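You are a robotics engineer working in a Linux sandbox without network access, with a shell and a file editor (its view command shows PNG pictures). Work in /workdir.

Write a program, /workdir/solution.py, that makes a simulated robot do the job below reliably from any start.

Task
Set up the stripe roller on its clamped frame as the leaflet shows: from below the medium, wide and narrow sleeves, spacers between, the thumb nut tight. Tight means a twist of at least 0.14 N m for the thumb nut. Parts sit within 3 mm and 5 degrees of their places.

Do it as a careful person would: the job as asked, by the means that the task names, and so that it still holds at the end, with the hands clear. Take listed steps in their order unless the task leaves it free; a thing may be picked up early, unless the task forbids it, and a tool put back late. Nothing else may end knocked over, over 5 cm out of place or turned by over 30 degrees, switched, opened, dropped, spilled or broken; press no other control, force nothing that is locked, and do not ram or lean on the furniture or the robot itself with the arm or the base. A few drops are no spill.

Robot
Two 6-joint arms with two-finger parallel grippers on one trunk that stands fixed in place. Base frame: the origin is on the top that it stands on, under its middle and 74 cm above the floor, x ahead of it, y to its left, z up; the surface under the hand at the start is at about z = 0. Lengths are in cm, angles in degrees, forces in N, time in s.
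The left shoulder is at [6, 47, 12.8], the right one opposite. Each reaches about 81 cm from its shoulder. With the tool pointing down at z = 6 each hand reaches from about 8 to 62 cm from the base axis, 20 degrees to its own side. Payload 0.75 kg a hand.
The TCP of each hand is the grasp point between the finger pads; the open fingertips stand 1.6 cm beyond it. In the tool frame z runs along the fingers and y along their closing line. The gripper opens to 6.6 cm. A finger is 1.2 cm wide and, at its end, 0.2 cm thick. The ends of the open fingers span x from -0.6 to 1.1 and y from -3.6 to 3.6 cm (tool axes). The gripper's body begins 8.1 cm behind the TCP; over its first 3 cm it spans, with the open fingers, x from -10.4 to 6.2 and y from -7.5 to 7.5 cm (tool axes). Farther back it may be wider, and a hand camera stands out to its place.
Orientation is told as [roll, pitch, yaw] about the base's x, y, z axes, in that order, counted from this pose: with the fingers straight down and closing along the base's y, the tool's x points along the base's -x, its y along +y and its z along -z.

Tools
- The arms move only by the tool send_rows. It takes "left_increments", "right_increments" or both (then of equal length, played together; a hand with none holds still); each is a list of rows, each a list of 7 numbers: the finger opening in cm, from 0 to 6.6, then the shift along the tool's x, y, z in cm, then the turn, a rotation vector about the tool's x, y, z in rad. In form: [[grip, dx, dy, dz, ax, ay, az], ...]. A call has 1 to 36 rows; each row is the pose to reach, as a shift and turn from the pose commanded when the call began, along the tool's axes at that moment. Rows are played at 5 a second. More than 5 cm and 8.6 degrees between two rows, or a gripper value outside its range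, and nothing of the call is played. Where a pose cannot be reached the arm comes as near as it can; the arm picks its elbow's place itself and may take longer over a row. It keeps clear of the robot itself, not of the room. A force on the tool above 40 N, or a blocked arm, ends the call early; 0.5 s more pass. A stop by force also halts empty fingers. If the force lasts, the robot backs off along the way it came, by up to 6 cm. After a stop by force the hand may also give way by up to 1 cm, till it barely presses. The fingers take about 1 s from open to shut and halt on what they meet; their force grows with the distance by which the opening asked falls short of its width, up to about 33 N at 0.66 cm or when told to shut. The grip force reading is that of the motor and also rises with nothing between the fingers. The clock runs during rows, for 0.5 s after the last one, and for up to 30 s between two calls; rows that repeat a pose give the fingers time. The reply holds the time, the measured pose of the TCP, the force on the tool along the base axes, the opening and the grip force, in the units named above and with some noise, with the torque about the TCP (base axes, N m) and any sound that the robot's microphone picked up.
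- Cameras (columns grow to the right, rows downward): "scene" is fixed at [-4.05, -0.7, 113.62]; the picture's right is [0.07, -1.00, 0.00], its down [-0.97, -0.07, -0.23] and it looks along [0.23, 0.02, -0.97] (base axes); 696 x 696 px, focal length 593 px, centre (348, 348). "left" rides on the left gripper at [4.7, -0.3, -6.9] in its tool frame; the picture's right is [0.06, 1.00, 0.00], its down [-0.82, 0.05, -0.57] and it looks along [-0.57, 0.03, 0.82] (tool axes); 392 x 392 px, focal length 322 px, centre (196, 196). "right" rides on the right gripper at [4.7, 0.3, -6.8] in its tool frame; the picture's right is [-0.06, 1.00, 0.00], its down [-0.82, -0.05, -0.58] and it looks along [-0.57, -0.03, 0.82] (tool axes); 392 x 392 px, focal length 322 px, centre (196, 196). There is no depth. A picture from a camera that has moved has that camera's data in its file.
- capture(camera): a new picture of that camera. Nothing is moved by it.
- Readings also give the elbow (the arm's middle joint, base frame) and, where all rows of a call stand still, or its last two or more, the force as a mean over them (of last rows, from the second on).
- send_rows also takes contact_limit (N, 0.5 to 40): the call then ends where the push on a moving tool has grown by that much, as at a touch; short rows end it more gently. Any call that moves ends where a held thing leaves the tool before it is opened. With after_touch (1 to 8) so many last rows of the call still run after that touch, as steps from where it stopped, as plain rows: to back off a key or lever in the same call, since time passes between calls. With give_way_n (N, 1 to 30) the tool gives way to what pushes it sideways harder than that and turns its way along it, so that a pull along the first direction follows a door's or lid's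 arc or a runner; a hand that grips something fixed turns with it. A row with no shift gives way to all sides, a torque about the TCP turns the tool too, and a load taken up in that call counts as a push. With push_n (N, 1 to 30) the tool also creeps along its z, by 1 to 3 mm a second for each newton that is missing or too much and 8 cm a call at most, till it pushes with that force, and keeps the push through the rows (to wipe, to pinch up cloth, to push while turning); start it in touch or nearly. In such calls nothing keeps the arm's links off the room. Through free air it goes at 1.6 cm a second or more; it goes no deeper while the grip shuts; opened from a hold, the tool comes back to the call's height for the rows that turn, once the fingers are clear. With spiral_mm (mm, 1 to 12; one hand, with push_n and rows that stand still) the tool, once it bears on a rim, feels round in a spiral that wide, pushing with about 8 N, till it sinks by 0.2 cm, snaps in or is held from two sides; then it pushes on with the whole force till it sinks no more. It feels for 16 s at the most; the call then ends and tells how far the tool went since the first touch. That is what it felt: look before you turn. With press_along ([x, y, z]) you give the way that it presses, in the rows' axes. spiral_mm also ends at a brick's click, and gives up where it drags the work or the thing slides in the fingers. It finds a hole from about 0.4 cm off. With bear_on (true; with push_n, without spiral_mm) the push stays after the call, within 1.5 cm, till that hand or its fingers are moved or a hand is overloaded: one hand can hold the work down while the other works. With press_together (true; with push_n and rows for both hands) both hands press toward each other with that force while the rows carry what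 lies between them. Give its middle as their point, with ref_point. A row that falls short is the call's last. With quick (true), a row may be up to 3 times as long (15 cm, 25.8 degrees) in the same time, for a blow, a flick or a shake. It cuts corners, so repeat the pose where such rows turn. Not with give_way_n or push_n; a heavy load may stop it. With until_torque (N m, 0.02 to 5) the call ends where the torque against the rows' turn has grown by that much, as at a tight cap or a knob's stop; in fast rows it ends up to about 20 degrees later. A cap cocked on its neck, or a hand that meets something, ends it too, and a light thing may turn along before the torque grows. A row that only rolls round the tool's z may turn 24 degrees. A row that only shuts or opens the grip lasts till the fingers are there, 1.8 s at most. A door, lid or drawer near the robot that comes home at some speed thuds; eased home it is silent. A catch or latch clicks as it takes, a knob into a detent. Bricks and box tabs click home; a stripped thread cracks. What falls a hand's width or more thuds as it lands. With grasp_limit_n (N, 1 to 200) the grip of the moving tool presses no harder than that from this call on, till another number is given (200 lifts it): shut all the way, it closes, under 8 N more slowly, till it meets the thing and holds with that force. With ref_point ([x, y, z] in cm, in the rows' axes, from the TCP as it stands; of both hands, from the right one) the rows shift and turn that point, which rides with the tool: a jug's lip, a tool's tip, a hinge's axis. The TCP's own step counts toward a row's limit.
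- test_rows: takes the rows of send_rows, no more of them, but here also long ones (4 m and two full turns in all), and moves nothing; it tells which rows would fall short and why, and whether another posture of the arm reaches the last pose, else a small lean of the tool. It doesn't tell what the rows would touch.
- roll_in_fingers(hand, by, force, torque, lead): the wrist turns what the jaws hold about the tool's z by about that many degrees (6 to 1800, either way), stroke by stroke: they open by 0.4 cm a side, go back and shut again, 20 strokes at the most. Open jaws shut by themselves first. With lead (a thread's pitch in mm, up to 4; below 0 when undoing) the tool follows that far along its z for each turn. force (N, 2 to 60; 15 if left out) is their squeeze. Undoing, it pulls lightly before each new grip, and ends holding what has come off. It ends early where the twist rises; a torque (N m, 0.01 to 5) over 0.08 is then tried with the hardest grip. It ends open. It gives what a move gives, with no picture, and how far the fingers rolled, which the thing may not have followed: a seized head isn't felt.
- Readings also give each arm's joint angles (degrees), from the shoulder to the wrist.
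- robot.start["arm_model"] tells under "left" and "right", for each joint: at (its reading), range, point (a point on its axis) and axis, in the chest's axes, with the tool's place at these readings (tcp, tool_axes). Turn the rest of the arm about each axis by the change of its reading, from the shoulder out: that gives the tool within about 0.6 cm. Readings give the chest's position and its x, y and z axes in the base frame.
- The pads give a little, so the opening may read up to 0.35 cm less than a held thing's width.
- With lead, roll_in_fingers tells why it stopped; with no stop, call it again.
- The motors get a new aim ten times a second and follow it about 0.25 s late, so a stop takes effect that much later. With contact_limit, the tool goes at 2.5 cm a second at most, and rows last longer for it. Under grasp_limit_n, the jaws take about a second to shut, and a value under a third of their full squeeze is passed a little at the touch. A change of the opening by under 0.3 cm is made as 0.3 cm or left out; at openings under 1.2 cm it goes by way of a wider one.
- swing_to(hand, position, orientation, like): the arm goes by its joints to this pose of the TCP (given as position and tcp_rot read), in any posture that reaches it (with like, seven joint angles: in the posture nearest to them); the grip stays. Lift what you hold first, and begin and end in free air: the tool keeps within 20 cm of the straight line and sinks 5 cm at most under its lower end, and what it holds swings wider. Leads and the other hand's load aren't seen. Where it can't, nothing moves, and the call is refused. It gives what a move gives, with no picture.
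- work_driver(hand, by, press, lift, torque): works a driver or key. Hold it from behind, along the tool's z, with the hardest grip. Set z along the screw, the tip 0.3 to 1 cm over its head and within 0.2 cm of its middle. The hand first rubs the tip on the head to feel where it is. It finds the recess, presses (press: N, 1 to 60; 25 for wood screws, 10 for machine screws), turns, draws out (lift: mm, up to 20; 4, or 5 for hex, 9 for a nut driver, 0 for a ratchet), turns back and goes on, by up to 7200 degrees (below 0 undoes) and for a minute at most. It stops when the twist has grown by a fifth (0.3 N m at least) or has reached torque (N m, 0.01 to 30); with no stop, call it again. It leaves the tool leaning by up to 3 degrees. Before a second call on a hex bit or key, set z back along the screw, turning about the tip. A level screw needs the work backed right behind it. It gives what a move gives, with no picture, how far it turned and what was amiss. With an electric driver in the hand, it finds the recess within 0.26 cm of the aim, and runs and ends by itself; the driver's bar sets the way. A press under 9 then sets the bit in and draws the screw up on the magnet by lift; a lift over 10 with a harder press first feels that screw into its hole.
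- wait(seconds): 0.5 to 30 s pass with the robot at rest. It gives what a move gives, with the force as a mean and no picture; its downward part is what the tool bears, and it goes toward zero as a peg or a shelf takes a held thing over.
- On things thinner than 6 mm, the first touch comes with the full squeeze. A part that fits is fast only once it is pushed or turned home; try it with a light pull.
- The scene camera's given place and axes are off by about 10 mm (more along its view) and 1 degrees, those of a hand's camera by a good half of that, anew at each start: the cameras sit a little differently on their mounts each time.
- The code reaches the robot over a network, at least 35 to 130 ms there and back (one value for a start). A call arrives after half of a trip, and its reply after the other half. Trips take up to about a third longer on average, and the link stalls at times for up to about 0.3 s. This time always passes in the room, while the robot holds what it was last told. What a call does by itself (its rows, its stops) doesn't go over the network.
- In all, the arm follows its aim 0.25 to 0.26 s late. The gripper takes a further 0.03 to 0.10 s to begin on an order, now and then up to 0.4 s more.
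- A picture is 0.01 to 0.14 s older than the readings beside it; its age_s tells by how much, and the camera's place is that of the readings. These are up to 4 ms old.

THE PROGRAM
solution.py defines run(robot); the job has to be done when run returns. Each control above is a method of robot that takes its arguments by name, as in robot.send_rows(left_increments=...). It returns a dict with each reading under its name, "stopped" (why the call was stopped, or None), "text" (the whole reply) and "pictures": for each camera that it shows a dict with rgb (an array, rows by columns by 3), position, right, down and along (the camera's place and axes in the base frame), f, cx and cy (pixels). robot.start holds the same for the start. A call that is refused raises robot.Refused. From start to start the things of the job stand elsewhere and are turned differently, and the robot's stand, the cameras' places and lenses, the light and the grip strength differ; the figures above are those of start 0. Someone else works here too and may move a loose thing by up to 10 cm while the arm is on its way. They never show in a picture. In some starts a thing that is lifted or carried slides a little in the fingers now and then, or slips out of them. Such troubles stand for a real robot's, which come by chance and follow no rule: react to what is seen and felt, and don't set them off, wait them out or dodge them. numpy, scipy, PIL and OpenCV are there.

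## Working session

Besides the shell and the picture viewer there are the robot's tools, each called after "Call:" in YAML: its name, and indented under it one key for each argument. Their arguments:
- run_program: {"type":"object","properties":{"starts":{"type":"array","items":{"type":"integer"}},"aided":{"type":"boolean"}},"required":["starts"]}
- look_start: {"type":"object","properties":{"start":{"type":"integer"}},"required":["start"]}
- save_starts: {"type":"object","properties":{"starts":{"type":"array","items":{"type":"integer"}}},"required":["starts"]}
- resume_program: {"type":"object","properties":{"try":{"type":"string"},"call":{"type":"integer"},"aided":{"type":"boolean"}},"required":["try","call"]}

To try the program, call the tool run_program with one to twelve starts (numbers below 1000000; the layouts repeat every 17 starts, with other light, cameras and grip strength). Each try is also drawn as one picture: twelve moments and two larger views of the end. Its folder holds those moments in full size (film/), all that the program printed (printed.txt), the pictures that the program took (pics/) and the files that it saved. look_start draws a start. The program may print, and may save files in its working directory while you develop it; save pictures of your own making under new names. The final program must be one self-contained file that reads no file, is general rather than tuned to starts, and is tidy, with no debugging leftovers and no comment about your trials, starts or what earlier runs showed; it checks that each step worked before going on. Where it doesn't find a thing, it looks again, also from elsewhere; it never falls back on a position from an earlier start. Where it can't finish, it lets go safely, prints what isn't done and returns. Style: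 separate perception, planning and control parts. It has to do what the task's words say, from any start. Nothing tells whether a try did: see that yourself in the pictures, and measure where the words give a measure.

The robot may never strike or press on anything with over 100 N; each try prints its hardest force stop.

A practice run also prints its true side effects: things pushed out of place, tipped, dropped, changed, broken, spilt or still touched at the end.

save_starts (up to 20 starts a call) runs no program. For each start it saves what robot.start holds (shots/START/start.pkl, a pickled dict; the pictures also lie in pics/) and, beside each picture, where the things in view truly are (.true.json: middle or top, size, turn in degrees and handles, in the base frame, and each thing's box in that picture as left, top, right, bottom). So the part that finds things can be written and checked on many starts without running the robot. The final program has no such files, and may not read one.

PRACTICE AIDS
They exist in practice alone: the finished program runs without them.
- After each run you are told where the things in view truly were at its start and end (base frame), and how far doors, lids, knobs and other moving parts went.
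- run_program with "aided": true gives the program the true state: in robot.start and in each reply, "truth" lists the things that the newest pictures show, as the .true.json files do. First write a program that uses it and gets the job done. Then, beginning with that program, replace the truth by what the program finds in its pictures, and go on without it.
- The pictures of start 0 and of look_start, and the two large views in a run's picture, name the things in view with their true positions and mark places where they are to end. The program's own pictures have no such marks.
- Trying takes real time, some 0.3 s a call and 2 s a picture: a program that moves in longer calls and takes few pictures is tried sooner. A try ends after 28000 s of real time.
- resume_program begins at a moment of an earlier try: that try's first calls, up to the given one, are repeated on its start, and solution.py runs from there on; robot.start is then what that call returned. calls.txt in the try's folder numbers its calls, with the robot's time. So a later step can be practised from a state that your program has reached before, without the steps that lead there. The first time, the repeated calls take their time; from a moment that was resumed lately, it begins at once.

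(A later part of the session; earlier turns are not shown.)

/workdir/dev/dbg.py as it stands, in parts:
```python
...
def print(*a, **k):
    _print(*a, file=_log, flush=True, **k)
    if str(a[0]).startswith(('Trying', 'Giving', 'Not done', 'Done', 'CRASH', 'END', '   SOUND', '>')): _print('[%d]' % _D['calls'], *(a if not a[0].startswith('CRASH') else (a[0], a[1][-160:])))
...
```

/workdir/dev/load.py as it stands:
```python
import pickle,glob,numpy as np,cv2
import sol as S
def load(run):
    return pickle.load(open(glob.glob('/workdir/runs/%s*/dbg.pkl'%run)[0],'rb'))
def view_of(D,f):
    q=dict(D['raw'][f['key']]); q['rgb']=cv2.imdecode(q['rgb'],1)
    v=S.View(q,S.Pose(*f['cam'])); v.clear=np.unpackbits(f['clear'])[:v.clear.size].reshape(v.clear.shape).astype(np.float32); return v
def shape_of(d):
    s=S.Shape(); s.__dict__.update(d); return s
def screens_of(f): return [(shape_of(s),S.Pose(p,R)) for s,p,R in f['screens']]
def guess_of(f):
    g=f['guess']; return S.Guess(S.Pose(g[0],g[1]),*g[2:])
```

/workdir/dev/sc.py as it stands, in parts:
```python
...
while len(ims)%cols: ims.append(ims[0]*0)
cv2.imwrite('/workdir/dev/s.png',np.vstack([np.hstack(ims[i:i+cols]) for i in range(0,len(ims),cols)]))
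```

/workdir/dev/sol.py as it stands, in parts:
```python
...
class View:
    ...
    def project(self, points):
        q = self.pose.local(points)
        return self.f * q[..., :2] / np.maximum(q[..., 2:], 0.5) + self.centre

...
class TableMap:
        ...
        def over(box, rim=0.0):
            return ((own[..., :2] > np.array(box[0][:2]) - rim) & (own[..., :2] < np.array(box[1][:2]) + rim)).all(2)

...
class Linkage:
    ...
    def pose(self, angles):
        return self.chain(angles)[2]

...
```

Call:
run_program:
  starts: [22,29,30,31,32,33,34,35,36,38,46,57]
  aided: true

```text
start 22: the program ran to its end; ended at 860 s after 520 calls; force stops 0; side effects: none; picture: runs/035_start22/film.png
truly, at the start (base frame, cm): grey end cap middle [16.9, 8.2, 1.1], turned 59.0 degrees; orange end cap middle [11.9, -0.1, 1.1], turned -61.0 degrees; core tube middle [36.0, -23.7, 6.0], turned 80.0 degrees; medium roller sleeve middle [14.7, 16.6, 1.3], turned -78.0 degrees; blue spacer middle [11.1, -8.0, 1.2], turned 72.0 degrees; wide roller sleeve middle [28.5, 22.1, 2.1], turned -95.0 degrees; green spacer middle [22.0, -26.2, 0.7], turned 117.0 degrees; narrow roller sleeve middle [18.7, 32.4, 0.7], turned -171.0 degrees; thumb nut middle [27.3, 6.1, 0.8], turned 154.0 degrees; leaflet middle [43.3, 12.9, 13.3], turned -91.0 degrees; right window middle [71.2, 55.3, 53.7], turned to 0.0 degrees (shut 0.0, open 40.0)
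truly, at the end (base frame, cm): orange end cap middle [25.5, -1.9, 17.0], turned -56.0 degrees; medium roller sleeve middle [25.5, -1.9, 6.3], turned -101.0 degrees; blue spacer middle [25.6, -1.9, 8.8], turned 89.0 degrees; wide roller sleeve middle [25.5, -1.9, 12.1], turned -146.0 degrees; green spacer middle [25.5, -1.9, 14.9], turned 89.0 degrees; narrow roller sleeve middle [25.5, -1.9, 16.3], turned 67.0 degrees; thumb nut middle [25.5, -2.0, 18.9], turned 92.0 degrees; leaflet middle [43.3, 12.9, 13.3], turned -91.0 degrees; red tester pot middle [17.5, 70.0, 1.5], turned -85.0 degrees; right window middle [71.2, 55.3, 53.7], turned to 0.0 degrees (shut 0.0, open 40.0)
truly, parts that move: right window turns from 0 (shut) to 40 (open) degrees: 0 at the start, 0 to 0 on the way, 0 at the end
[344]    SOUND[344] ['heard: thud']
[346] Trying again: the left arm was stopped: stopped in row 14 (left hand): the held thing left the tool; the commanded pose is now the measured one
[352] >search_rod orange end cap None truth [([15.4, 7.6, 1.1], 0)]
[355] >search_table orange end cap (array([15.41,  7.37,  0.  ]), array([0., 0., 1.])) truth [([15.4, 7.6, 1.1], 0)]
[518] Done: all parts are on the rod and the thumb nut is tight.
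[520] END calls 520 real 800

start 29: the program ran to its end; ended at 348 s after 116 calls; force stops 0; side effects: none; picture: runs/035_start29/film.png
truly, at the start (base frame, cm): grey end cap middle [24.7, 8.7, 1.1], turned 84.0 degrees; orange end cap middle [37.1, -26.2, 1.1], turned 109.0 degrees; core tube middle [47.3, -27.4, 6.0], turned -135.0 degrees; medium roller sleeve middle [15.4, 19.5, 1.3], turned 0.0 degrees; blue spacer middle [23.5, -19.7, 1.2], turned -31.0 degrees; wide roller sleeve middle [38.0, 23.9, 2.1], turned -67.0 degrees; green spacer middle [19.5, -36.0, 0.7], turned -104.0 degrees; narrow roller sleeve middle [22.8, 32.9, 0.7], turned -128.0 degrees; thumb nut middle [31.3, 8.0, 0.8], turned -101.0 degrees; leaflet middle [54.6, 16.7, 13.3], turned -88.0 degrees; right window middle [76.2, 55.3, 53.7], turned to 0.0 degrees (shut 0.0, open 40.0)
truly, at the end (base frame, cm): grey end cap middle [60.1, -24.2, 1.4], turned 64.0 degrees; orange end cap middle [37.1, -26.2, 1.1], turned 109.0 degrees; core tube middle [47.3, -27.4, 6.0], turned -135.0 degrees; medium roller sleeve middle [15.4, 19.5, 1.3], turned 0.0 degrees; blue spacer middle [23.5, -19.7, 1.2], turned -31.0 degrees; wide roller sleeve middle [38.0, 23.9, 2.1], turned -67.0 degrees; green spacer middle [19.5, -36.0, 0.7], turned -104.0 degrees; narrow roller sleeve middle [22.8, 32.9, 0.7], turned -128.0 degrees; thumb nut middle [31.3, 8.0, 0.8], turned -101.0 degrees; red tester pot middle [22.5, 70.0, 1.5], turned -85.0 degrees; leaflet middle [54.6, 16.7, 13.3], turned -88.0 degrees
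truly, parts that move: right window turns from 0 (shut) to 40 (open) degrees: 0 at the start, 0 to 0 on the way, 0 at the end
[25]    SOUND[25] ['heard: thud']
[26] Trying again: the left arm was stopped: stopped in row 20 (left hand): the held thing left the tool; the commanded pose is now the measured one
[32] >search_rod grey end cap None truth [([60.1, -24.2, 1.4], 142)]
[35] >search_table grey end cap (array([36.13,  4.9 ,  2.45]), array([ 0.73, -0.68,  0.01])) truth [([60.1, -24.2, 1.4], 142)]
[40] Trying again: the grey end cap is not where it was
[46] >search_rod grey end cap None truth [([60.1, -24.2, 1.4], 142)]
[88] >search_table grey end cap (array([ 59.8 , -23.49,   2.23]), array([ 0.35, -0.52, -0.78])) truth [([60.1, -24.2, 1.4], 142)]
[89] Trying again: no hand can take the grey end cap from where it is
[94] >search_rod grey end cap None truth [([60.1, -24.2, 1.4], 142)]
[97] >search_table grey end cap (array([ 59.68, -23.41,   2.24]), array([ 0.35, -0.51, -0.79])) truth [([60.1, -24.2, 1.4], 142)]
[98] Trying again: no hand can take the grey end cap from where it is
[103] >search_rod grey end cap None truth [([60.1, -24.2, 1.4], 142)]
[106] >search_table grey end cap (array([ 59.62, -23.46,   2.24]), array([ 0.36, -0.51, -0.78])) truth [([60.1, -24.2, 1.4], 142)]
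[107] Trying again: no hand can take the grey end cap from where it is
[112] >search_rod grey end cap None truth [([60.1, -24.2, 1.4], 142)]
[115] >search_table grey end cap (array([ 59.62, -23.41,   2.24]), array([ 0.36, -0.5 , -0.79])) truth [([60.1, -24.2, 1.4], 142)]
[116] Not done: no hand can take the grey end cap from where it is. Still to be fitted: grey end cap, core tube, medium sleeve, blue spacer, wide sleeve, green spacer, narrow sleeve, orange end cap, thumb nut.
[116] END calls 116 real 374

start 30: the program ran to its end; ended at 774 s after 506 calls; force stops 0; side effects: none; picture: runs/035_start30/film.png
truly, at the start (base frame, cm): grey end cap middle [20.5, -3.8, 1.1], turned -1.0 degrees; orange end cap middle [43.7, -15.4, 1.1], turned -66.0 degrees; core tube middle [6.9, -25.2, 6.0], turned 167.0 degrees; medium roller sleeve middle [21.8, 17.2, 1.3], turned 88.0 degrees; blue spacer middle [25.4, -22.4, 1.2], turned -130.0 degrees; wide roller sleeve middle [42.6, 16.0, 2.1], turned -123.0 degrees; green spacer middle [39.3, -39.4, 0.7], turned -109.0 degrees; narrow roller sleeve middle [27.1, 32.0, 0.7], turned 166.0 degrees; thumb nut middle [27.0, -6.2, 0.8], turned -117.0 degrees; leaflet middle [60.7, 13.8, 13.3], turned -87.0 degrees
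truly, at the end (base frame, cm): orange end cap middle [35.5, -7.0, 17.0], turned -163.0 degrees; medium roller sleeve middle [35.5, -7.0, 6.3], turned 113.0 degrees; blue spacer middle [35.5, -7.0, 8.8], turned -57.0 degrees; wide roller sleeve middle [35.5, -6.9, 12.1], turned -112.0 degrees; green spacer middle [35.6, -7.0, 14.9], turned -89.0 degrees; narrow roller sleeve middle [35.5, -6.9, 16.3], turned 179.0 degrees; thumb nut middle [35.5, -7.0, 18.9], turned 154.0 degrees; leaflet middle [60.7, 13.8, 13.3], turned -87.0 degrees
truly, parts that move: green mailer right inner wall turns from 90 (shut) to 0 (open) degrees: -0 at the start, -0 to -0 on the way, -0 at the end
[504] Done: all parts are on the rod and the thumb nut is tight.
[506] END calls 506 real 764

start 31: the program ran to its end; ended at 793 s after 518 calls; force stops 0; side effects: none; picture: runs/035_start31/film.png
truly, at the start (base frame, cm): grey end cap middle [21.3, -0.3, 1.1], turned 28.0 degrees; orange end cap middle [31.0, -31.5, 1.1], turned -139.0 degrees; core tube middle [42.2, -21.7, 6.0], turned 97.0 degrees; medium roller sleeve middle [19.7, 17.9, 1.3], turned -28.0 degrees; blue spacer middle [17.4, -15.7, 1.2], turned -129.0 degrees; wide roller sleeve middle [32.8, 17.2, 2.1], turned -109.0 degrees; green spacer middle [17.3, -25.8, 0.7], turned 160.0 degrees; narrow roller sleeve middle [23.0, 27.2, 0.7], turned 2.0 degrees; thumb nut middle [34.8, 8.5, 0.8], turned -127.0 degrees; red tester pot middle [22.5, 65.0, 1.5], turned -85.0 degrees; blue tester pot middle [12.5, 66.0, 1.5], turned -110.0 degrees; right window middle [76.2, 50.3, 53.7], turned to 0.0 degrees (shut 0.0, open 40.0)
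truly, at the end (base frame, cm): orange end cap middle [30.5, -7.0, 17.0], turned -163.0 degrees; medium roller sleeve middle [30.5, -7.0, 6.3], turned -39.0 degrees; blue spacer middle [30.5, -7.0, 8.8], turned -114.0 degrees; wide roller sleeve middle [30.5, -7.0, 12.1], turned -94.0 degrees; green spacer middle [30.5, -7.0, 14.9], turned 106.0 degrees; narrow roller sleeve middle [30.5, -7.0, 16.3], turned 35.0 degrees; thumb nut middle [30.5, -7.0, 18.9], turned -163.0 degrees; red tester pot middle [22.5, 65.0, 1.5], turned -85.0 degrees; blue tester pot middle [12.5, 66.0, 1.5], turned -110.0 degrees
truly, parts that move: right window turns from 0 (shut) to 40 (open) degrees: 0 at the start, 0 to 0 on the way, 0 at the end
[121] Trying again: what was taken for the medium sleeve is the narrow sleeve
[516] Done: all parts are on the rod and the thumb nut is tight.
[518] END calls 518 real 740

start 32: the program ran to its end; ended at 798 s after 509 calls; force stops 0; side effects: none; picture: runs/035_start32/film.png
truly, at the start (base frame, cm): grey end cap middle [11.8, 6.6, 1.1], turned 174.0 degrees; orange end cap middle [8.5, -8.7, 1.1], turned -54.0 degrees; core tube middle [46.0, -28.5, 6.0], turned -37.0 degrees; medium roller sleeve middle [10.5, 16.0, 1.3], turned -61.0 degrees; blue spacer middle [11.3, -22.5, 1.2], turned 58.0 degrees; wide roller sleeve middle [30.3, 17.2, 2.1], turned -159.0 degrees; green spacer middle [22.5, -33.9, 0.7], turned 121.0 degrees; narrow roller sleeve middle [30.3, 26.4, 0.7], turned 117.0 degrees; thumb nut middle [37.1, -4.0, 0.8], turned -85.0 degrees; leaflet middle [47.2, 21.2, 13.3], turned -91.0 degrees; right window middle [71.2, 50.3, 53.7], turned to 0.0 degrees (shut 0.0, open 40.0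)
truly, at the end (base frame, cm): grey end cap middle [25.5, -7.0, 5.3], turned -105.0 degrees; orange end cap middle [25.5, -7.0, 17.0], turned -106.0 degrees; medium roller sleeve middle [25.5, -7.1, 6.3], turned -22.0 degrees; blue spacer middle [25.5, -7.1, 8.8], turned 86.0 degrees; wide roller sleeve middle [25.4, -7.0, 12.1], turned -148.0 degrees; green spacer middle [25.4, -7.0, 14.9], turned 77.0 degrees; narrow roller sleeve middle [25.4, -7.0, 16.3], turned 70.0 degrees; thumb nut middle [25.5, -7.0, 18.9], turned -101.0 degrees; leaflet middle [47.2, 21.2, 13.3], turned -91.0 degrees; right window middle [71.2, 50.3, 53.7], turned to 0.0 degrees (shut 0.0, open 40.0)
truly, parts that move: right window turns from 0 (shut) to 40 (open) degrees: 0 at the start, 0 to 0 on the way, 0 at the end
[50] Trying again: there is no free way for the arm
[507] Done: all parts are on the rod and the thumb nut is tight.
[509] END calls 509 real 788

start 33: the program ran to its end; ended at 744 s after 488 calls; force stops 0; side effects: none; picture: runs/035_start33/film.png
truly, at the start (base frame, cm): grey end cap middle [21.3, 5.5, 1.1], turned -177.0 degrees; orange end cap middle [13.7, -4.7, 1.1], turned -143.0 degrees; core tube middle [45.0, -19.1, 6.0], turned 63.0 degrees; medium roller sleeve middle [22.2, 24.3, 1.3], turned -115.0 degrees; blue spacer middle [27.2, -28.9, 1.2], turned -161.0 degrees; wide roller sleeve middle [31.4, 21.4, 2.1], turned 129.0 degrees; green spacer middle [9.9, -30.0, 0.7], turned -61.0 degrees; narrow roller sleeve middle [24.2, 34.6, 0.7], turned -117.0 degrees; thumb nut middle [30.2, 13.6, 0.8], turned -97.0 degrees
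truly, at the end (base frame, cm): orange end cap middle [30.5, -2.0, 17.0], turned -105.0 degrees; medium roller sleeve middle [30.4, -2.1, 6.3], turned -174.0 degrees; blue spacer middle [30.4, -2.1, 8.8], turned -172.0 degrees; wide roller sleeve middle [30.4, -2.1, 12.1], turned 142.0 degrees; green spacer middle [30.4, -2.1, 14.9], turned 33.0 degrees; narrow roller sleeve middle [30.4, -2.0, 16.3], turned -147.0 degrees; thumb nut middle [30.5, -2.0, 18.9], turned -150.0 degrees; leaflet middle [52.2, 14.8, 13.3], turned -84.0 degrees; right window middle [76.2, 55.3, 53.7], turned to 0.0 degrees (shut 0.0, open 40.0)
truly, parts that move: right window turns from 0 (shut) to 40 (open) degrees: 0 at the start, 0 to 0 on the way, 0 at the end
[486] Done: all parts are on the rod and the thumb nut is tight.
[488] END calls 488 real 747

start 34: the program ran to its end; ended at 772 s after 457 calls; force stops 0; side effects: none; picture: runs/035_start34/film.png
truly, at the start (base frame, cm): grey end cap middle [40.5, -6.0, 1.1], turned -124.0 degrees; orange end cap middle [39.2, -27.4, 1.1], turned -131.0 degrees; core tube middle [14.9, -20.5, 6.0], turned -80.0 degrees; medium roller sleeve middle [21.6, 13.6, 1.3], turned -121.0 degrees; blue spacer middle [22.4, -22.5, 1.2], turned 130.0 degrees; wide roller sleeve middle [33.5, 20.6, 2.1], turned 56.0 degrees; green spacer middle [19.4, -30.0, 0.7], turned -73.0 degrees; narrow roller sleeve middle [30.0, 32.1, 0.7], turned -69.0 degrees; thumb nut middle [35.5, 10.9, 0.8], turned 144.0 degrees; red tester pot middle [22.5, 70.0, 1.5], turned -85.0 degrees; leaflet middle [51.8, 21.4, 13.3], turned -85.0 degrees
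truly, at the end (base frame, cm): orange end cap middle [31.1, -1.0, 19.3], turned -69.0 degrees; core tube middle [30.5, -1.9, 11.1], turned -64.0 degrees; medium roller sleeve middle [30.5, -1.9, 6.3], turned -158.0 degrees; wide roller sleeve middle [30.5, -1.9, 12.1], turned 67.0 degrees; narrow roller sleeve middle [30.6, -2.0, 16.3], turned -132.0 degrees; thumb nut middle [35.5, 10.9, 0.8], turned 144.0 degrees; leaflet middle [51.8, 21.4, 13.3], turned -85.0 degrees; red tester pot middle [22.5, 70.0, 1.5], turned -85.0 degrees; blue tester pot middle [12.5, 71.0, 1.5], turned -110.0 degrees
truly, parts that move: right window turns from 0 (shut) to 40 (open) degrees: 0 at the start, 0 to 0 on the way, 0 at the end
[335]    SOUND[335] ['heard: thud']
[336] Trying again: the right arm was stopped: stopped in row 9 (right hand): the held thing left the tool; the commanded pose is now the measured one
[342] >search_rod orange end cap None truth [([52.4, -41.5, 1.1], 180)]
[345] >search_table orange end cap (array([ 51.25, -41.86,   0.  ]), array([0., 0., 1.])) truth [([52.4, -41.5, 1.1], 180)]
[401] Trying again: the orange end cap is not on its seat
[408] >search_rod orange end cap (array([29.88, -2.16, 17.71]), array([-0.17,  0.12,  0.98])) truth [([31.1, -1.0, 19.3], 144)]
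[415] Trying again: the orange end cap is not where it was
[421] >search_rod orange end cap (array([29.87, -2.16, 17.71]), array([-0.18,  0.12,  0.98])) truth [([31.1, -1.0, 19.3], 144)]
[428] Trying again: the orange end cap is not where it was
[434] >search_rod orange end cap (array([29.87, -2.16, 17.71]), array([-0.17,  0.14,  0.98])) truth [([31.1, -1.0, 19.3], 144)]
[442] Trying again: the orange end cap is not where it was
[448] >search_rod orange end cap (array([29.88, -2.16, 17.7 ]), array([-0.16,  0.14,  0.98])) truth [([31.1, -1.0, 19.3], 144)]
[456] Not done: the orange end cap is not where it was. Still to be fitted: orange end cap, thumb nut.
[457] END calls 457 real 713

start 35: the program ran to its end; ended at 877 s after 586 calls; force stops 0; side effects: none; picture: runs/035_start35/film.png
truly, at the start (base frame, cm): grey end cap middle [12.7, 7.0, 1.1], turned 139.0 degrees; orange end cap middle [19.2, -8.8, 1.1], turned -143.0 degrees; core tube middle [41.4, -28.4, 6.0], turned -50.0 degrees; medium roller sleeve middle [15.3, 21.2, 1.3], turned -85.0 degrees; blue spacer middle [19.9, -21.7, 1.2], turned -16.0 degrees; wide roller sleeve middle [31.9, 22.2, 2.1], turned 97.0 degrees; green spacer middle [21.4, -37.8, 0.7], turned -17.0 degrees; narrow roller sleeve middle [30.7, 38.2, 0.7], turned -64.0 degrees; thumb nut middle [32.5, 10.8, 0.8], turned -135.0 degrees; leaflet middle [51.8, 19.6, 13.3], turned -82.0 degrees
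truly, at the end (base frame, cm): grey end cap middle [30.5, -2.0, 5.3], turned -173.0 degrees; orange end cap middle [30.5, -2.0, 17.0], turned -133.0 degrees; medium roller sleeve middle [30.5, -2.1, 6.3], turned -129.0 degrees; blue spacer middle [30.4, -2.0, 8.8], turned 56.0 degrees; wide roller sleeve middle [30.4, -2.0, 12.1], turned 108.0 degrees; green spacer middle [30.4, -2.1, 14.9], turned 158.0 degrees; narrow roller sleeve middle [30.4, -2.0, 16.3], turned -154.0 degrees; thumb nut middle [30.5, -2.0, 18.9], turned 160.0 degrees; leaflet middle [51.8, 19.6, 13.3], turned -82.0 degrees
[212] Trying again: what was taken for the wide sleeve is the narrow sleeve
[218] >search_rod wide sleeve None truth [([31.9, 22.2, 2.1], 0)]
[221] >search_table wide sleeve (array([32.08, 21.86,  0.  ]), array([0., 0., 1.])) truth [([31.9, 22.2, 2.1], 0)]
[273] Trying again: the green spacer is not where it was
[323] Trying again: the left arm was stopped: stopped in row 4 (left hand): the held thing left the tool; the commanded pose is now the measured one
[329] >search_rod narrow sleeve None truth [([31.0, 38.1, 0.7], 0)]
[332] >search_table narrow sleeve (array([31.12, 37.76,  0.  ]), array([0., 0., 1.])) truth [([31.0, 38.1, 0.7], 0)]
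[584] Done: all parts are on the rod and the thumb nut is tight.
[586] END calls 586 real 826

start 36: the program ran to its end; ended at 769 s after 539 calls; force stops 0; side effects: none; picture: runs/035_start36/film.png
truly, at the start (base frame, cm): grey end cap middle [31.6, 30.6, 1.1], turned 178.0 degrees; orange end cap middle [47.3, -13.5, 1.1], turned 17.0 degrees; core tube middle [27.0, -32.1, 6.0], turned -84.0 degrees; medium roller sleeve middle [25.2, 20.9, 1.3], turned 91.0 degrees; blue spacer middle [18.1, -12.6, 1.2], turned 151.0 degrees; wide roller sleeve middle [28.5, 11.2, 2.1], turned 171.0 degrees; green spacer middle [39.3, -41.4, 0.7], turned 25.0 degrees; narrow roller sleeve middle [36.3, 42.2, 0.7], turned 55.0 degrees; thumb nut middle [27.5, 1.8, 0.8], turned -63.0 degrees; leaflet middle [52.8, 23.6, 13.3], turned -91.0 degrees
truly, at the end (base frame, cm): orange end cap middle [35.5, -2.0, 17.0], turned -25.0 degrees; medium roller sleeve middle [35.4, -2.0, 6.3], turned 115.0 degrees; blue spacer middle [35.4, -2.0, 8.8], turned 170.0 degrees; wide roller sleeve middle [35.4, -2.0, 12.1], turned 171.0 degrees; green spacer middle [35.5, -2.0, 14.9], turned 94.0 degrees; narrow roller sleeve middle [35.5, -1.9, 16.3], turned 34.0 degrees; thumb nut middle [35.5, -2.0, 18.9], turned -23.0 degrees; leaflet middle [52.8, 23.6, 13.3], turned -91.0 degrees
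[537] Done: all parts are on the rod and the thumb nut is tight.
[539] END calls 539 real 746

start 38: the program ran to its end; ended at 825 s after 500 calls; force stops 0; side effects: none; picture: runs/035_start38/film.png
truly, at the start (base frame, cm): grey end cap middle [36.5, -15.6, 1.1], turned -7.0 degrees; orange end cap middle [5.9, -10.9, 1.1], turned 98.0 degrees; core tube middle [19.0, -35.8, 6.0], turned -124.0 degrees; medium roller sleeve middle [10.2, 14.1, 1.3], turned -116.0 degrees; blue spacer middle [15.8, -5.8, 1.2], turned -78.0 degrees; wide roller sleeve middle [21.4, 12.1, 2.1], turned -111.0 degrees; green spacer middle [18.6, -16.6, 0.7], turned 127.0 degrees; narrow roller sleeve middle [21.7, 32.4, 0.7], turned 13.0 degrees; thumb nut middle [33.1, 0.5, 0.8], turned -67.0 degrees; leaflet middle [46.9, 21.1, 13.3], turned -90.0 degrees; right window middle [71.2, 55.3, 53.7], turned to 0.0 degrees (shut 0.0, open 40.0)
truly, at the end (base frame, cm): orange end cap middle [25.5, -2.0, 17.0], turned 43.0 degrees; medium roller sleeve middle [25.4, -1.9, 6.3], turned -136.0 degrees; blue spacer middle [25.5, -1.9, 8.8], turned -57.0 degrees; wide roller sleeve middle [25.5, -1.9, 12.1], turned -83.0 degrees; green spacer middle [25.5, -1.9, 14.9], turned 102.0 degrees; narrow roller sleeve middle [25.5, -1.9, 16.3], turned -14.0 degrees; thumb nut middle [25.5, -2.0, 18.9], turned -152.0 degrees; leaflet middle [46.9, 21.1, 13.3], turned -90.0 degrees; right window middle [71.2, 55.3, 53.7], turned to 0.0 degrees (shut 0.0, open 40.0); red tester pot middle [17.5, 70.0, 1.5], turned -85.0 degrees
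truly, parts that move: right window turns from 0 (shut) to 40 (open) degrees: 0 at the start, 0 to 0 on the way, 0 at the end
[251]    SOUND[251] ['heard: thud']
[252] Trying again: the right arm was stopped: stopped in row 10 (right hand): the held thing left the tool; the commanded pose is now the measured one
[258] >search_rod green spacer None truth [([10.9, -11.7, 0.7], 0)]
[261] >search_table green spacer (array([ 11.61, -11.65,   0.  ]), array([0., 0., 1.])) truth [([10.9, -11.7, 0.7], 0)]
[498] Done: all parts are on the rod and the thumb nut is tight.
[500] END calls 500 real 785

start 46: the program ran to its end; ended at 1768 s after 1206 calls; force stops 0; side effects: none; picture: runs/035_start46/film.png
truly, at the start (base frame, cm): grey end cap middle [24.7, 8.7, 1.1], turned 84.0 degrees; orange end cap middle [37.1, -26.2, 1.1], turned 109.0 degrees; core tube middle [47.3, -27.4, 6.0], turned -135.0 degrees; medium roller sleeve middle [15.4, 19.5, 1.3], turned 0.0 degrees; blue spacer middle [23.5, -19.7, 1.2], turned -31.0 degrees; wide roller sleeve middle [38.0, 24.0, 2.1], turned -67.0 degrees; green spacer middle [19.5, -35.9, 0.7], turned -104.0 degrees; narrow roller sleeve middle [22.8, 32.9, 0.7], turned -128.0 degrees; thumb nut middle [31.3, 8.1, 0.8], turned -101.0 degrees; leaflet middle [54.6, 16.8, 13.3], turned -88.0 degrees; red tester pot middle [22.5, 70.0, 1.5], turned -85.0 degrees; right window middle [76.2, 55.3, 53.7], turned to 0.0 degrees (shut 0.0, open 40.0)
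truly, at the end (base frame, cm): grey end cap middle [30.5, -2.0, 5.3], turned -101.0 degrees; orange end cap middle [30.5, -2.0, 18.2], turned 54.0 degrees; medium roller sleeve middle [30.4, -2.0, 6.3], turned 172.0 degrees; blue spacer middle [30.4, -2.0, 8.8], turned -120.0 degrees; wide roller sleeve middle [30.5, -2.0, 12.1], turned 76.0 degrees; green spacer middle [30.4, -2.0, 14.9], turned 16.0 degrees; narrow roller sleeve middle [30.4, -2.0, 16.3], turned -62.0 degrees; thumb nut middle [14.0, -8.2, 0.8], turned 140.0 degrees; red tester pot middle [22.5, 70.0, 1.5], turned -85.0 degrees; leaflet middle [54.6, 16.8, 13.3], turned -88.0 degrees; blue tester pot middle [12.5, 71.0, 1.5], turned -110.0 degrees
truly, parts that move: right window turns from 0 (shut) to 40 (open) degrees: 0 at the start, 0 to 0 on the way, 0 at the end
ow sleeve None truth [([23.2, 32.8, 0.7], 0)]
[325] >search_table narrow sleeve (array([24.37, 32.18,  0.  ]), array([0., 0., 1.])) truth [([23.2, 32.8, 0.7], 0)]
[332] Trying again: the narrow sleeve is not where it was
[338] >search_rod narrow sleeve None truth [([19.2, 36.7, 0.7], 0)]
[341] >search_table narrow sleeve (array([20.39, 36.22,  0.  ]), array([0., 0., 1.])) truth [([19.2, 36.7, 0.7], 0)]
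[392] Trying again: the right arm was stopped: stopped in row 4 (right hand): the held thing left the tool; the commanded pose is now the measured one
[398] >search_rod orange end cap None truth [([37.5, -26.0, 1.1], 0)]
[401] >search_table orange end cap (array([ 37.79, -26.23,   0.  ]), array([0., 0., 1.])) truth [([37.5, -26.0, 1.1], 0)]
[413]    SOUND[413] ['heard: thud']
[414] Trying again: the right arm was stopped: stopped in row 11 (right hand): the held thing left the tool; the commanded pose is now the measured one
[421] >search_rod orange end cap None truth [([51.0, -39.2, 1.1], 180)]
[424] >search_table orange end cap (array([ 50.47, -39.6 ,   0.  ]), array([0., 0., 1.])) truth [([51.0, -39.2, 1.1], 180)]
[602] Trying again: the fingers do not get hold of the thumb nut on the rod
[603]    SOUND[603] ['heard: thud']
[609] >search_rod thumb nut None truth [([26.9, 4.1, 1.4], 90)]
[615] >search_table thumb nut (array([27.92,  3.89,  1.36]), array([-1.  , -0.  ,  0.04])) truth [([26.9, 4.1, 1.4], 90)]
[743] Trying again: the thumb nut does not take the thread
[749] >search_rod thumb nut None truth [([14.0, -8.2, 0.8], 0)]
[752] >search_table thumb nut (array([14.21, -8.26,  0.  ]), array([0., 0., 1.])) truth [([14.0, -8.2, 0.8], 0)]
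[885] Trying again: the thumb nut does not take the thread
[891] >search_rod thumb nut None truth [([14.1, -8.0, 0.8], 0)]
[894] >search_table thumb nut (array([14.28, -7.95,  0.  ]), array([0., 0., 1.])) truth [([14.1, -8.0, 0.8], 0)]
[994] Trying again: the thumb nut does not take the thread
[1000] >search_rod thumb nut None truth [([14.1, -8.2, 0.8], 0)]
[1003] >search_table thumb nut (array([14.14, -8.09,  0.  ]), array([0., 0., 1.])) truth [([14.1, -8.2, 0.8], 0)]
[1100] Trying again: the thumb nut does not take the thread
[1106] >search_rod thumb nut None truth [([14.0, -8.1, 0.8], 0)]
[1109] >search_table thumb nut (array([14.4 , -8.06,  0.  ]), array([0., 0., 1.])) truth [([14.0, -8.1, 0.8], 0)]
[1205] Not done: the thumb nut does not take the thread. Still to be fitted: thumb nut.
[1206] END calls 1206 real 1994

start 57: the program ran to its end; ended at 864 s after 585 calls; force stops 0; side effects: none; picture: runs/035_start57/film.png
truly, at the start (base frame, cm): grey end cap middle [16.8, 28.6, 1.1], turned -28.0 degrees; orange end cap middle [25.6, 7.7, 1.1], turned -18.0 degrees; core tube middle [42.0, -14.8, 6.0], turned 162.0 degrees; medium roller sleeve middle [16.7, 17.7, 1.3], turned 13.0 degrees; blue spacer middle [26.7, -6.5, 1.2], turned 105.0 degrees; wide roller sleeve middle [37.5, 22.3, 2.1], turned 16.0 degrees; green spacer middle [20.5, -36.3, 0.7], turned -44.0 degrees; thumb nut middle [33.5, 4.1, 0.8], turned -16.0 degrees; leaflet middle [55.1, 13.7, 13.3], turned -85.0 degrees
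truly, at the end (base frame, cm): orange end cap middle [35.5, -2.0, 17.0], turned -20.0 degrees; medium roller sleeve middle [35.5, -1.9, 6.3], turned 51.0 degrees; blue spacer middle [35.6, -1.9, 8.8], turned 74.0 degrees; wide roller sleeve middle [35.6, -1.9, 12.1], turned 27.0 degrees; green spacer middle [35.6, -2.0, 14.9], turned -149.0 degrees; narrow roller sleeve middle [35.6, -2.0, 16.3], turned -152.0 degrees; thumb nut middle [35.5, -2.0, 18.9], turned -65.0 degrees; leaflet middle [55.1, 13.7, 13.3], turned -85.0 degrees
[25]    SOUND[25] ['heard: thud']
[27] Trying again: the left arm was stopped: stopped in row 7 (left hand): the held thing left the tool; the commanded pose is now the measured one
[33] >search_rod grey end cap None truth [([19.5, 32.9, 1.1], 0)]
[36] >search_table grey end cap (array([19.41, 33.11,  0.  ]), array([0., 0., 1.])) truth [([19.5, 32.9, 1.1], 0)]
[583] Done: all parts are on the rod and the thumb nut is tight.
[585] END calls 585 real 797
```

```bash
cd /workdir/dev; cp -r src src_035
grep -E "fit 3(4[3-9]|5[0-9]|6[0-5])" ../runs/035_start34/log.txt | cut -c1-200; grep -E "fit 6(1[0-9]|2[0-9]|3[0-9])" ../runs/035_start46/log.txt | cut -c1-200
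cat > rw.py <<'EOF'
import sys,cv2,numpy as np
from load import *
ims=[];C={}
for a in sys.argv[1:]:
    r,ns=a.split(':'); r='%s_start%s/../%s_start%s'%(tuple(r.split('.'))*2); D=load(r); have={int(k.split('_')[0]):k for k in D['raw']}
    for n in ns.split(','):
        k=have[min(have,key=lambda h:abs(h-int(n)))]; im=cv2.imdecode(D['raw'][k]['rgb'],1)[...,::-1]; im=cv2.resize(np.ascontiguousarray(im),(392,392)); im=(255*(im/255.)**.75).astype(np.uint8); cv2.putText(im,k,(5,385),0,.5,(0,255,255),1); ims.append(im)
cols=min(4,len(ims))
while len(ims)%cols: ims.append(ims[0]*0)
cv2.imwrite('/workdir/dev/s.png',np.vstack([np.hstack(ims[i:i+cols]) for i in range(0,len(ims),cols)]))
EOF
python3 rw.py 035.34:345,348,351,356 035.46:615,618,622,626
```

```text
     fit 345_right find_stray s0.86 c0.96 v1.00 (array([ 51.25, -41.88,   0.02]), array([-0.  ,  0.02,  1.  ])) 2.4s [([52.4, -41.5, 1.1], 180)]
     fit 348_right sight_part s0.86 c0.96 v1.00 d [ 0.5   0.13 -0.97] tilt [-0.11  0.47] 0.4s
     fit 350_right sight_part s0.88 c0.91 v1.00 d [-0.01  0.03 -0.14] tilt [-0.29  0.43] 0.4s
     fit 354_right sight_part s0.76 c0.96 v1.00 d [ 0.02  0.03 -0.01] tilt [-0.19  0.06] 0.1s
     fit 357_right sight_load s0.69 c0.96 v0.81 d [ 0.17 -0.05  0.05] tilt [-0.45  0.09] 0.2s
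     fit 357_right sight_load s0.69 c0.96 v0.81 d [ 0.17 -0.06  0.05] tilt [-0.45  0.1 ] 0.3s
     fit 360_left fit_with_care s0.74 c0.91 v0.70 d [-0.36 -0.1  -0.08] tilt [0.03 0.13] 1.7s
     fit 360_left fit_with_care s0.74 c0.91 v0.70 d [-0.36 -0.1  -0.08] tilt [0.03 0.14] 1.6s
     fit 363_right sight_load s0.70 c0.49 v0.82 d [-0.01  0.01 -0.17] tilt [1.72 2.  ] 0.6s
     fit 363_right sight_load s0.70 c0.49 v0.82 d [-0.01  0.01 -0.17] tilt [1.72 1.99] 1.2s
     fit 363_right offset_by_holder s0.58 c0.32 v0.31 d [-0.27 -0.3   0.89] tilt [-0.26  0.48] 0.7s
     fit 363_right fit_target s0.91 c0.50 v1.00 d [-0.01  0.03 -0.  ] tilt [-0.25  0.47] 0.1s
     fit 364_left offset_by_watcher s0.73 c0.91 v0.70 d [-0.03  0.08 -0.04] tilt [0.14 0.04] 0.7s
     fit 364_left offset_by_watcher s0.55 c0.08 v0.86 d [ 0.23  0.32 -0.76] tilt [2.22 2.37] 0.1s
     fit 612_left find_stray s0.82 c1.00 v1.00 (array([28.21,  3.46,  1.36]), array([-1.  ,  0.05,  0.07])) 0.8s [([26.9, 4.1, 1.4], 90)]
     fit 615_right find_stray s0.86 c0.99 v1.00 (array([27.92,  3.89,  1.36]), array([-1.  , -0.  ,  0.04])) 0.7s [([26.9, 4.1, 1.4], 90)]
     fit 619_left sight_part s0.83 c0.99 v1.00 d [ 0.15 -0.5   0.  ] tilt [-57.26   2.01] 0.1s
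     fit 621_left sight_part s0.75 c0.97 v1.00 d [ 0.12 -0.01 -0.25] tilt [-57.09   2.49] 0.1s
     fit 624_left sight_part s0.63 c0.98 v1.00 d [-0.14  0.05  0.18] tilt [-56.9    2.75] 0.1s
     fit 630_left sight_load s0.72 c0.98 v0.70 d [ 0.11 -0.09 -0.15] tilt [-57.07   1.75] 0.1s
     fit 630_left sight_load s0.71 c0.99 v0.69 d [ 0.1  -0.06 -0.1 ] tilt [-57.1    1.47] 0.2s
     fit 633_left sight_load s0.79 c1.00 v0.67 d [-0.01  0.09  0.04] tilt [ 0.39 -0.77] 0.1s
     fit 633_left sight_load s0.79 c1.00 v0.67 d [-0.01  0.09  0.04] tilt [ 0.39 -0.77] 0.2s
```

View /workdir/dev/s.png

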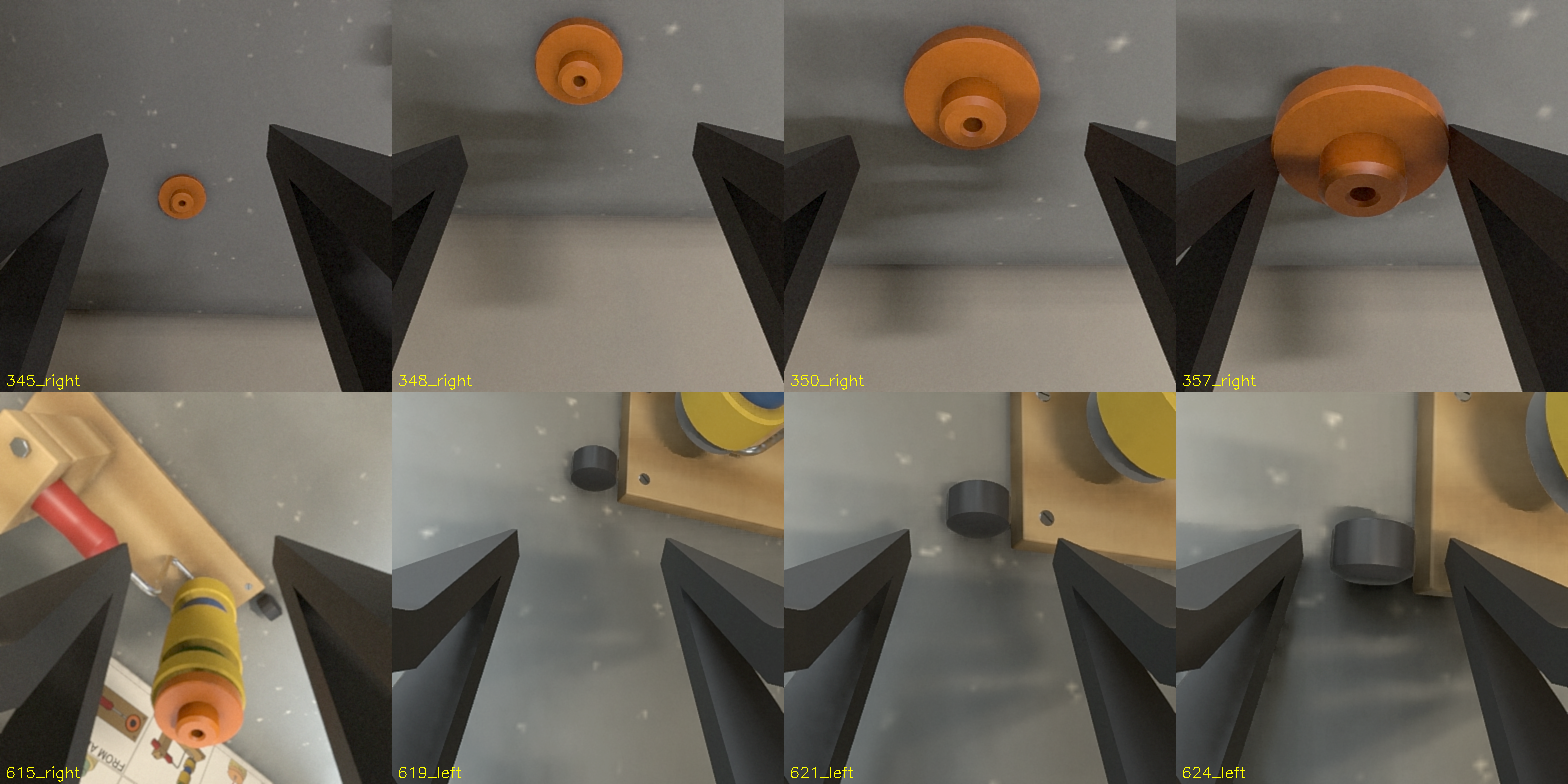

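```bash
cd /workdir/dev; cat > t15.py <<'EOF'
from load import *
from sol import *
D=load('035_start46'); ims=[]
for f in D['strays']+D['fits']:
    n=int(f['key'][:3]) if f['key'][3]=='_' else 9999
    if 603<n<626:
        v=view_of(D,f); u=v.project(np.array([27.9,3.9,1.4])); r=int(2.2*v.f/np.linalg.norm(v.pose.p-[27.9,3.9,1.4]))
        if f['key'] in [k for k,_ in ims] or not(r<u[0]<392-r and r<u[1]<392-r): continue
        u=u.astype(int); im=v.rgb[u[1]-r:u[1]+r,u[0]-r:u[0]+r,::-1]; im=cv2.resize((255*(im/255)**.55).astype(np.uint8),(260,260),interpolation=cv2.INTER_CUBIC); cv2.putText(im,f['key']+str(v.pose.p.round()),(3,15),0,.45,(0,255,255),1); ims.append((f['key'],im))
cv2.imwrite('s.png',np.hstack([i for _,i in ims]))
EOF
python3 t15.py; python3 - <<'EOF'
import json
T=json.load(open('/workdir/shots/0/pics/000_scene.true.json')); T=T['things'] if isinstance(T,dict) else T
print([t for t in T if 'nut' in t['name']])
EOF
```

```text
[{'name': 'thumb nut', 'centre': [35.5, 10.9, 0.8], 'size': [2.8, 2.8, 1.6], 'yaw': 143.0, 'tilt': 0, 'foot_top_z': [0.0, 1.6], 'box': [299, 282, 313, 297]}]
```

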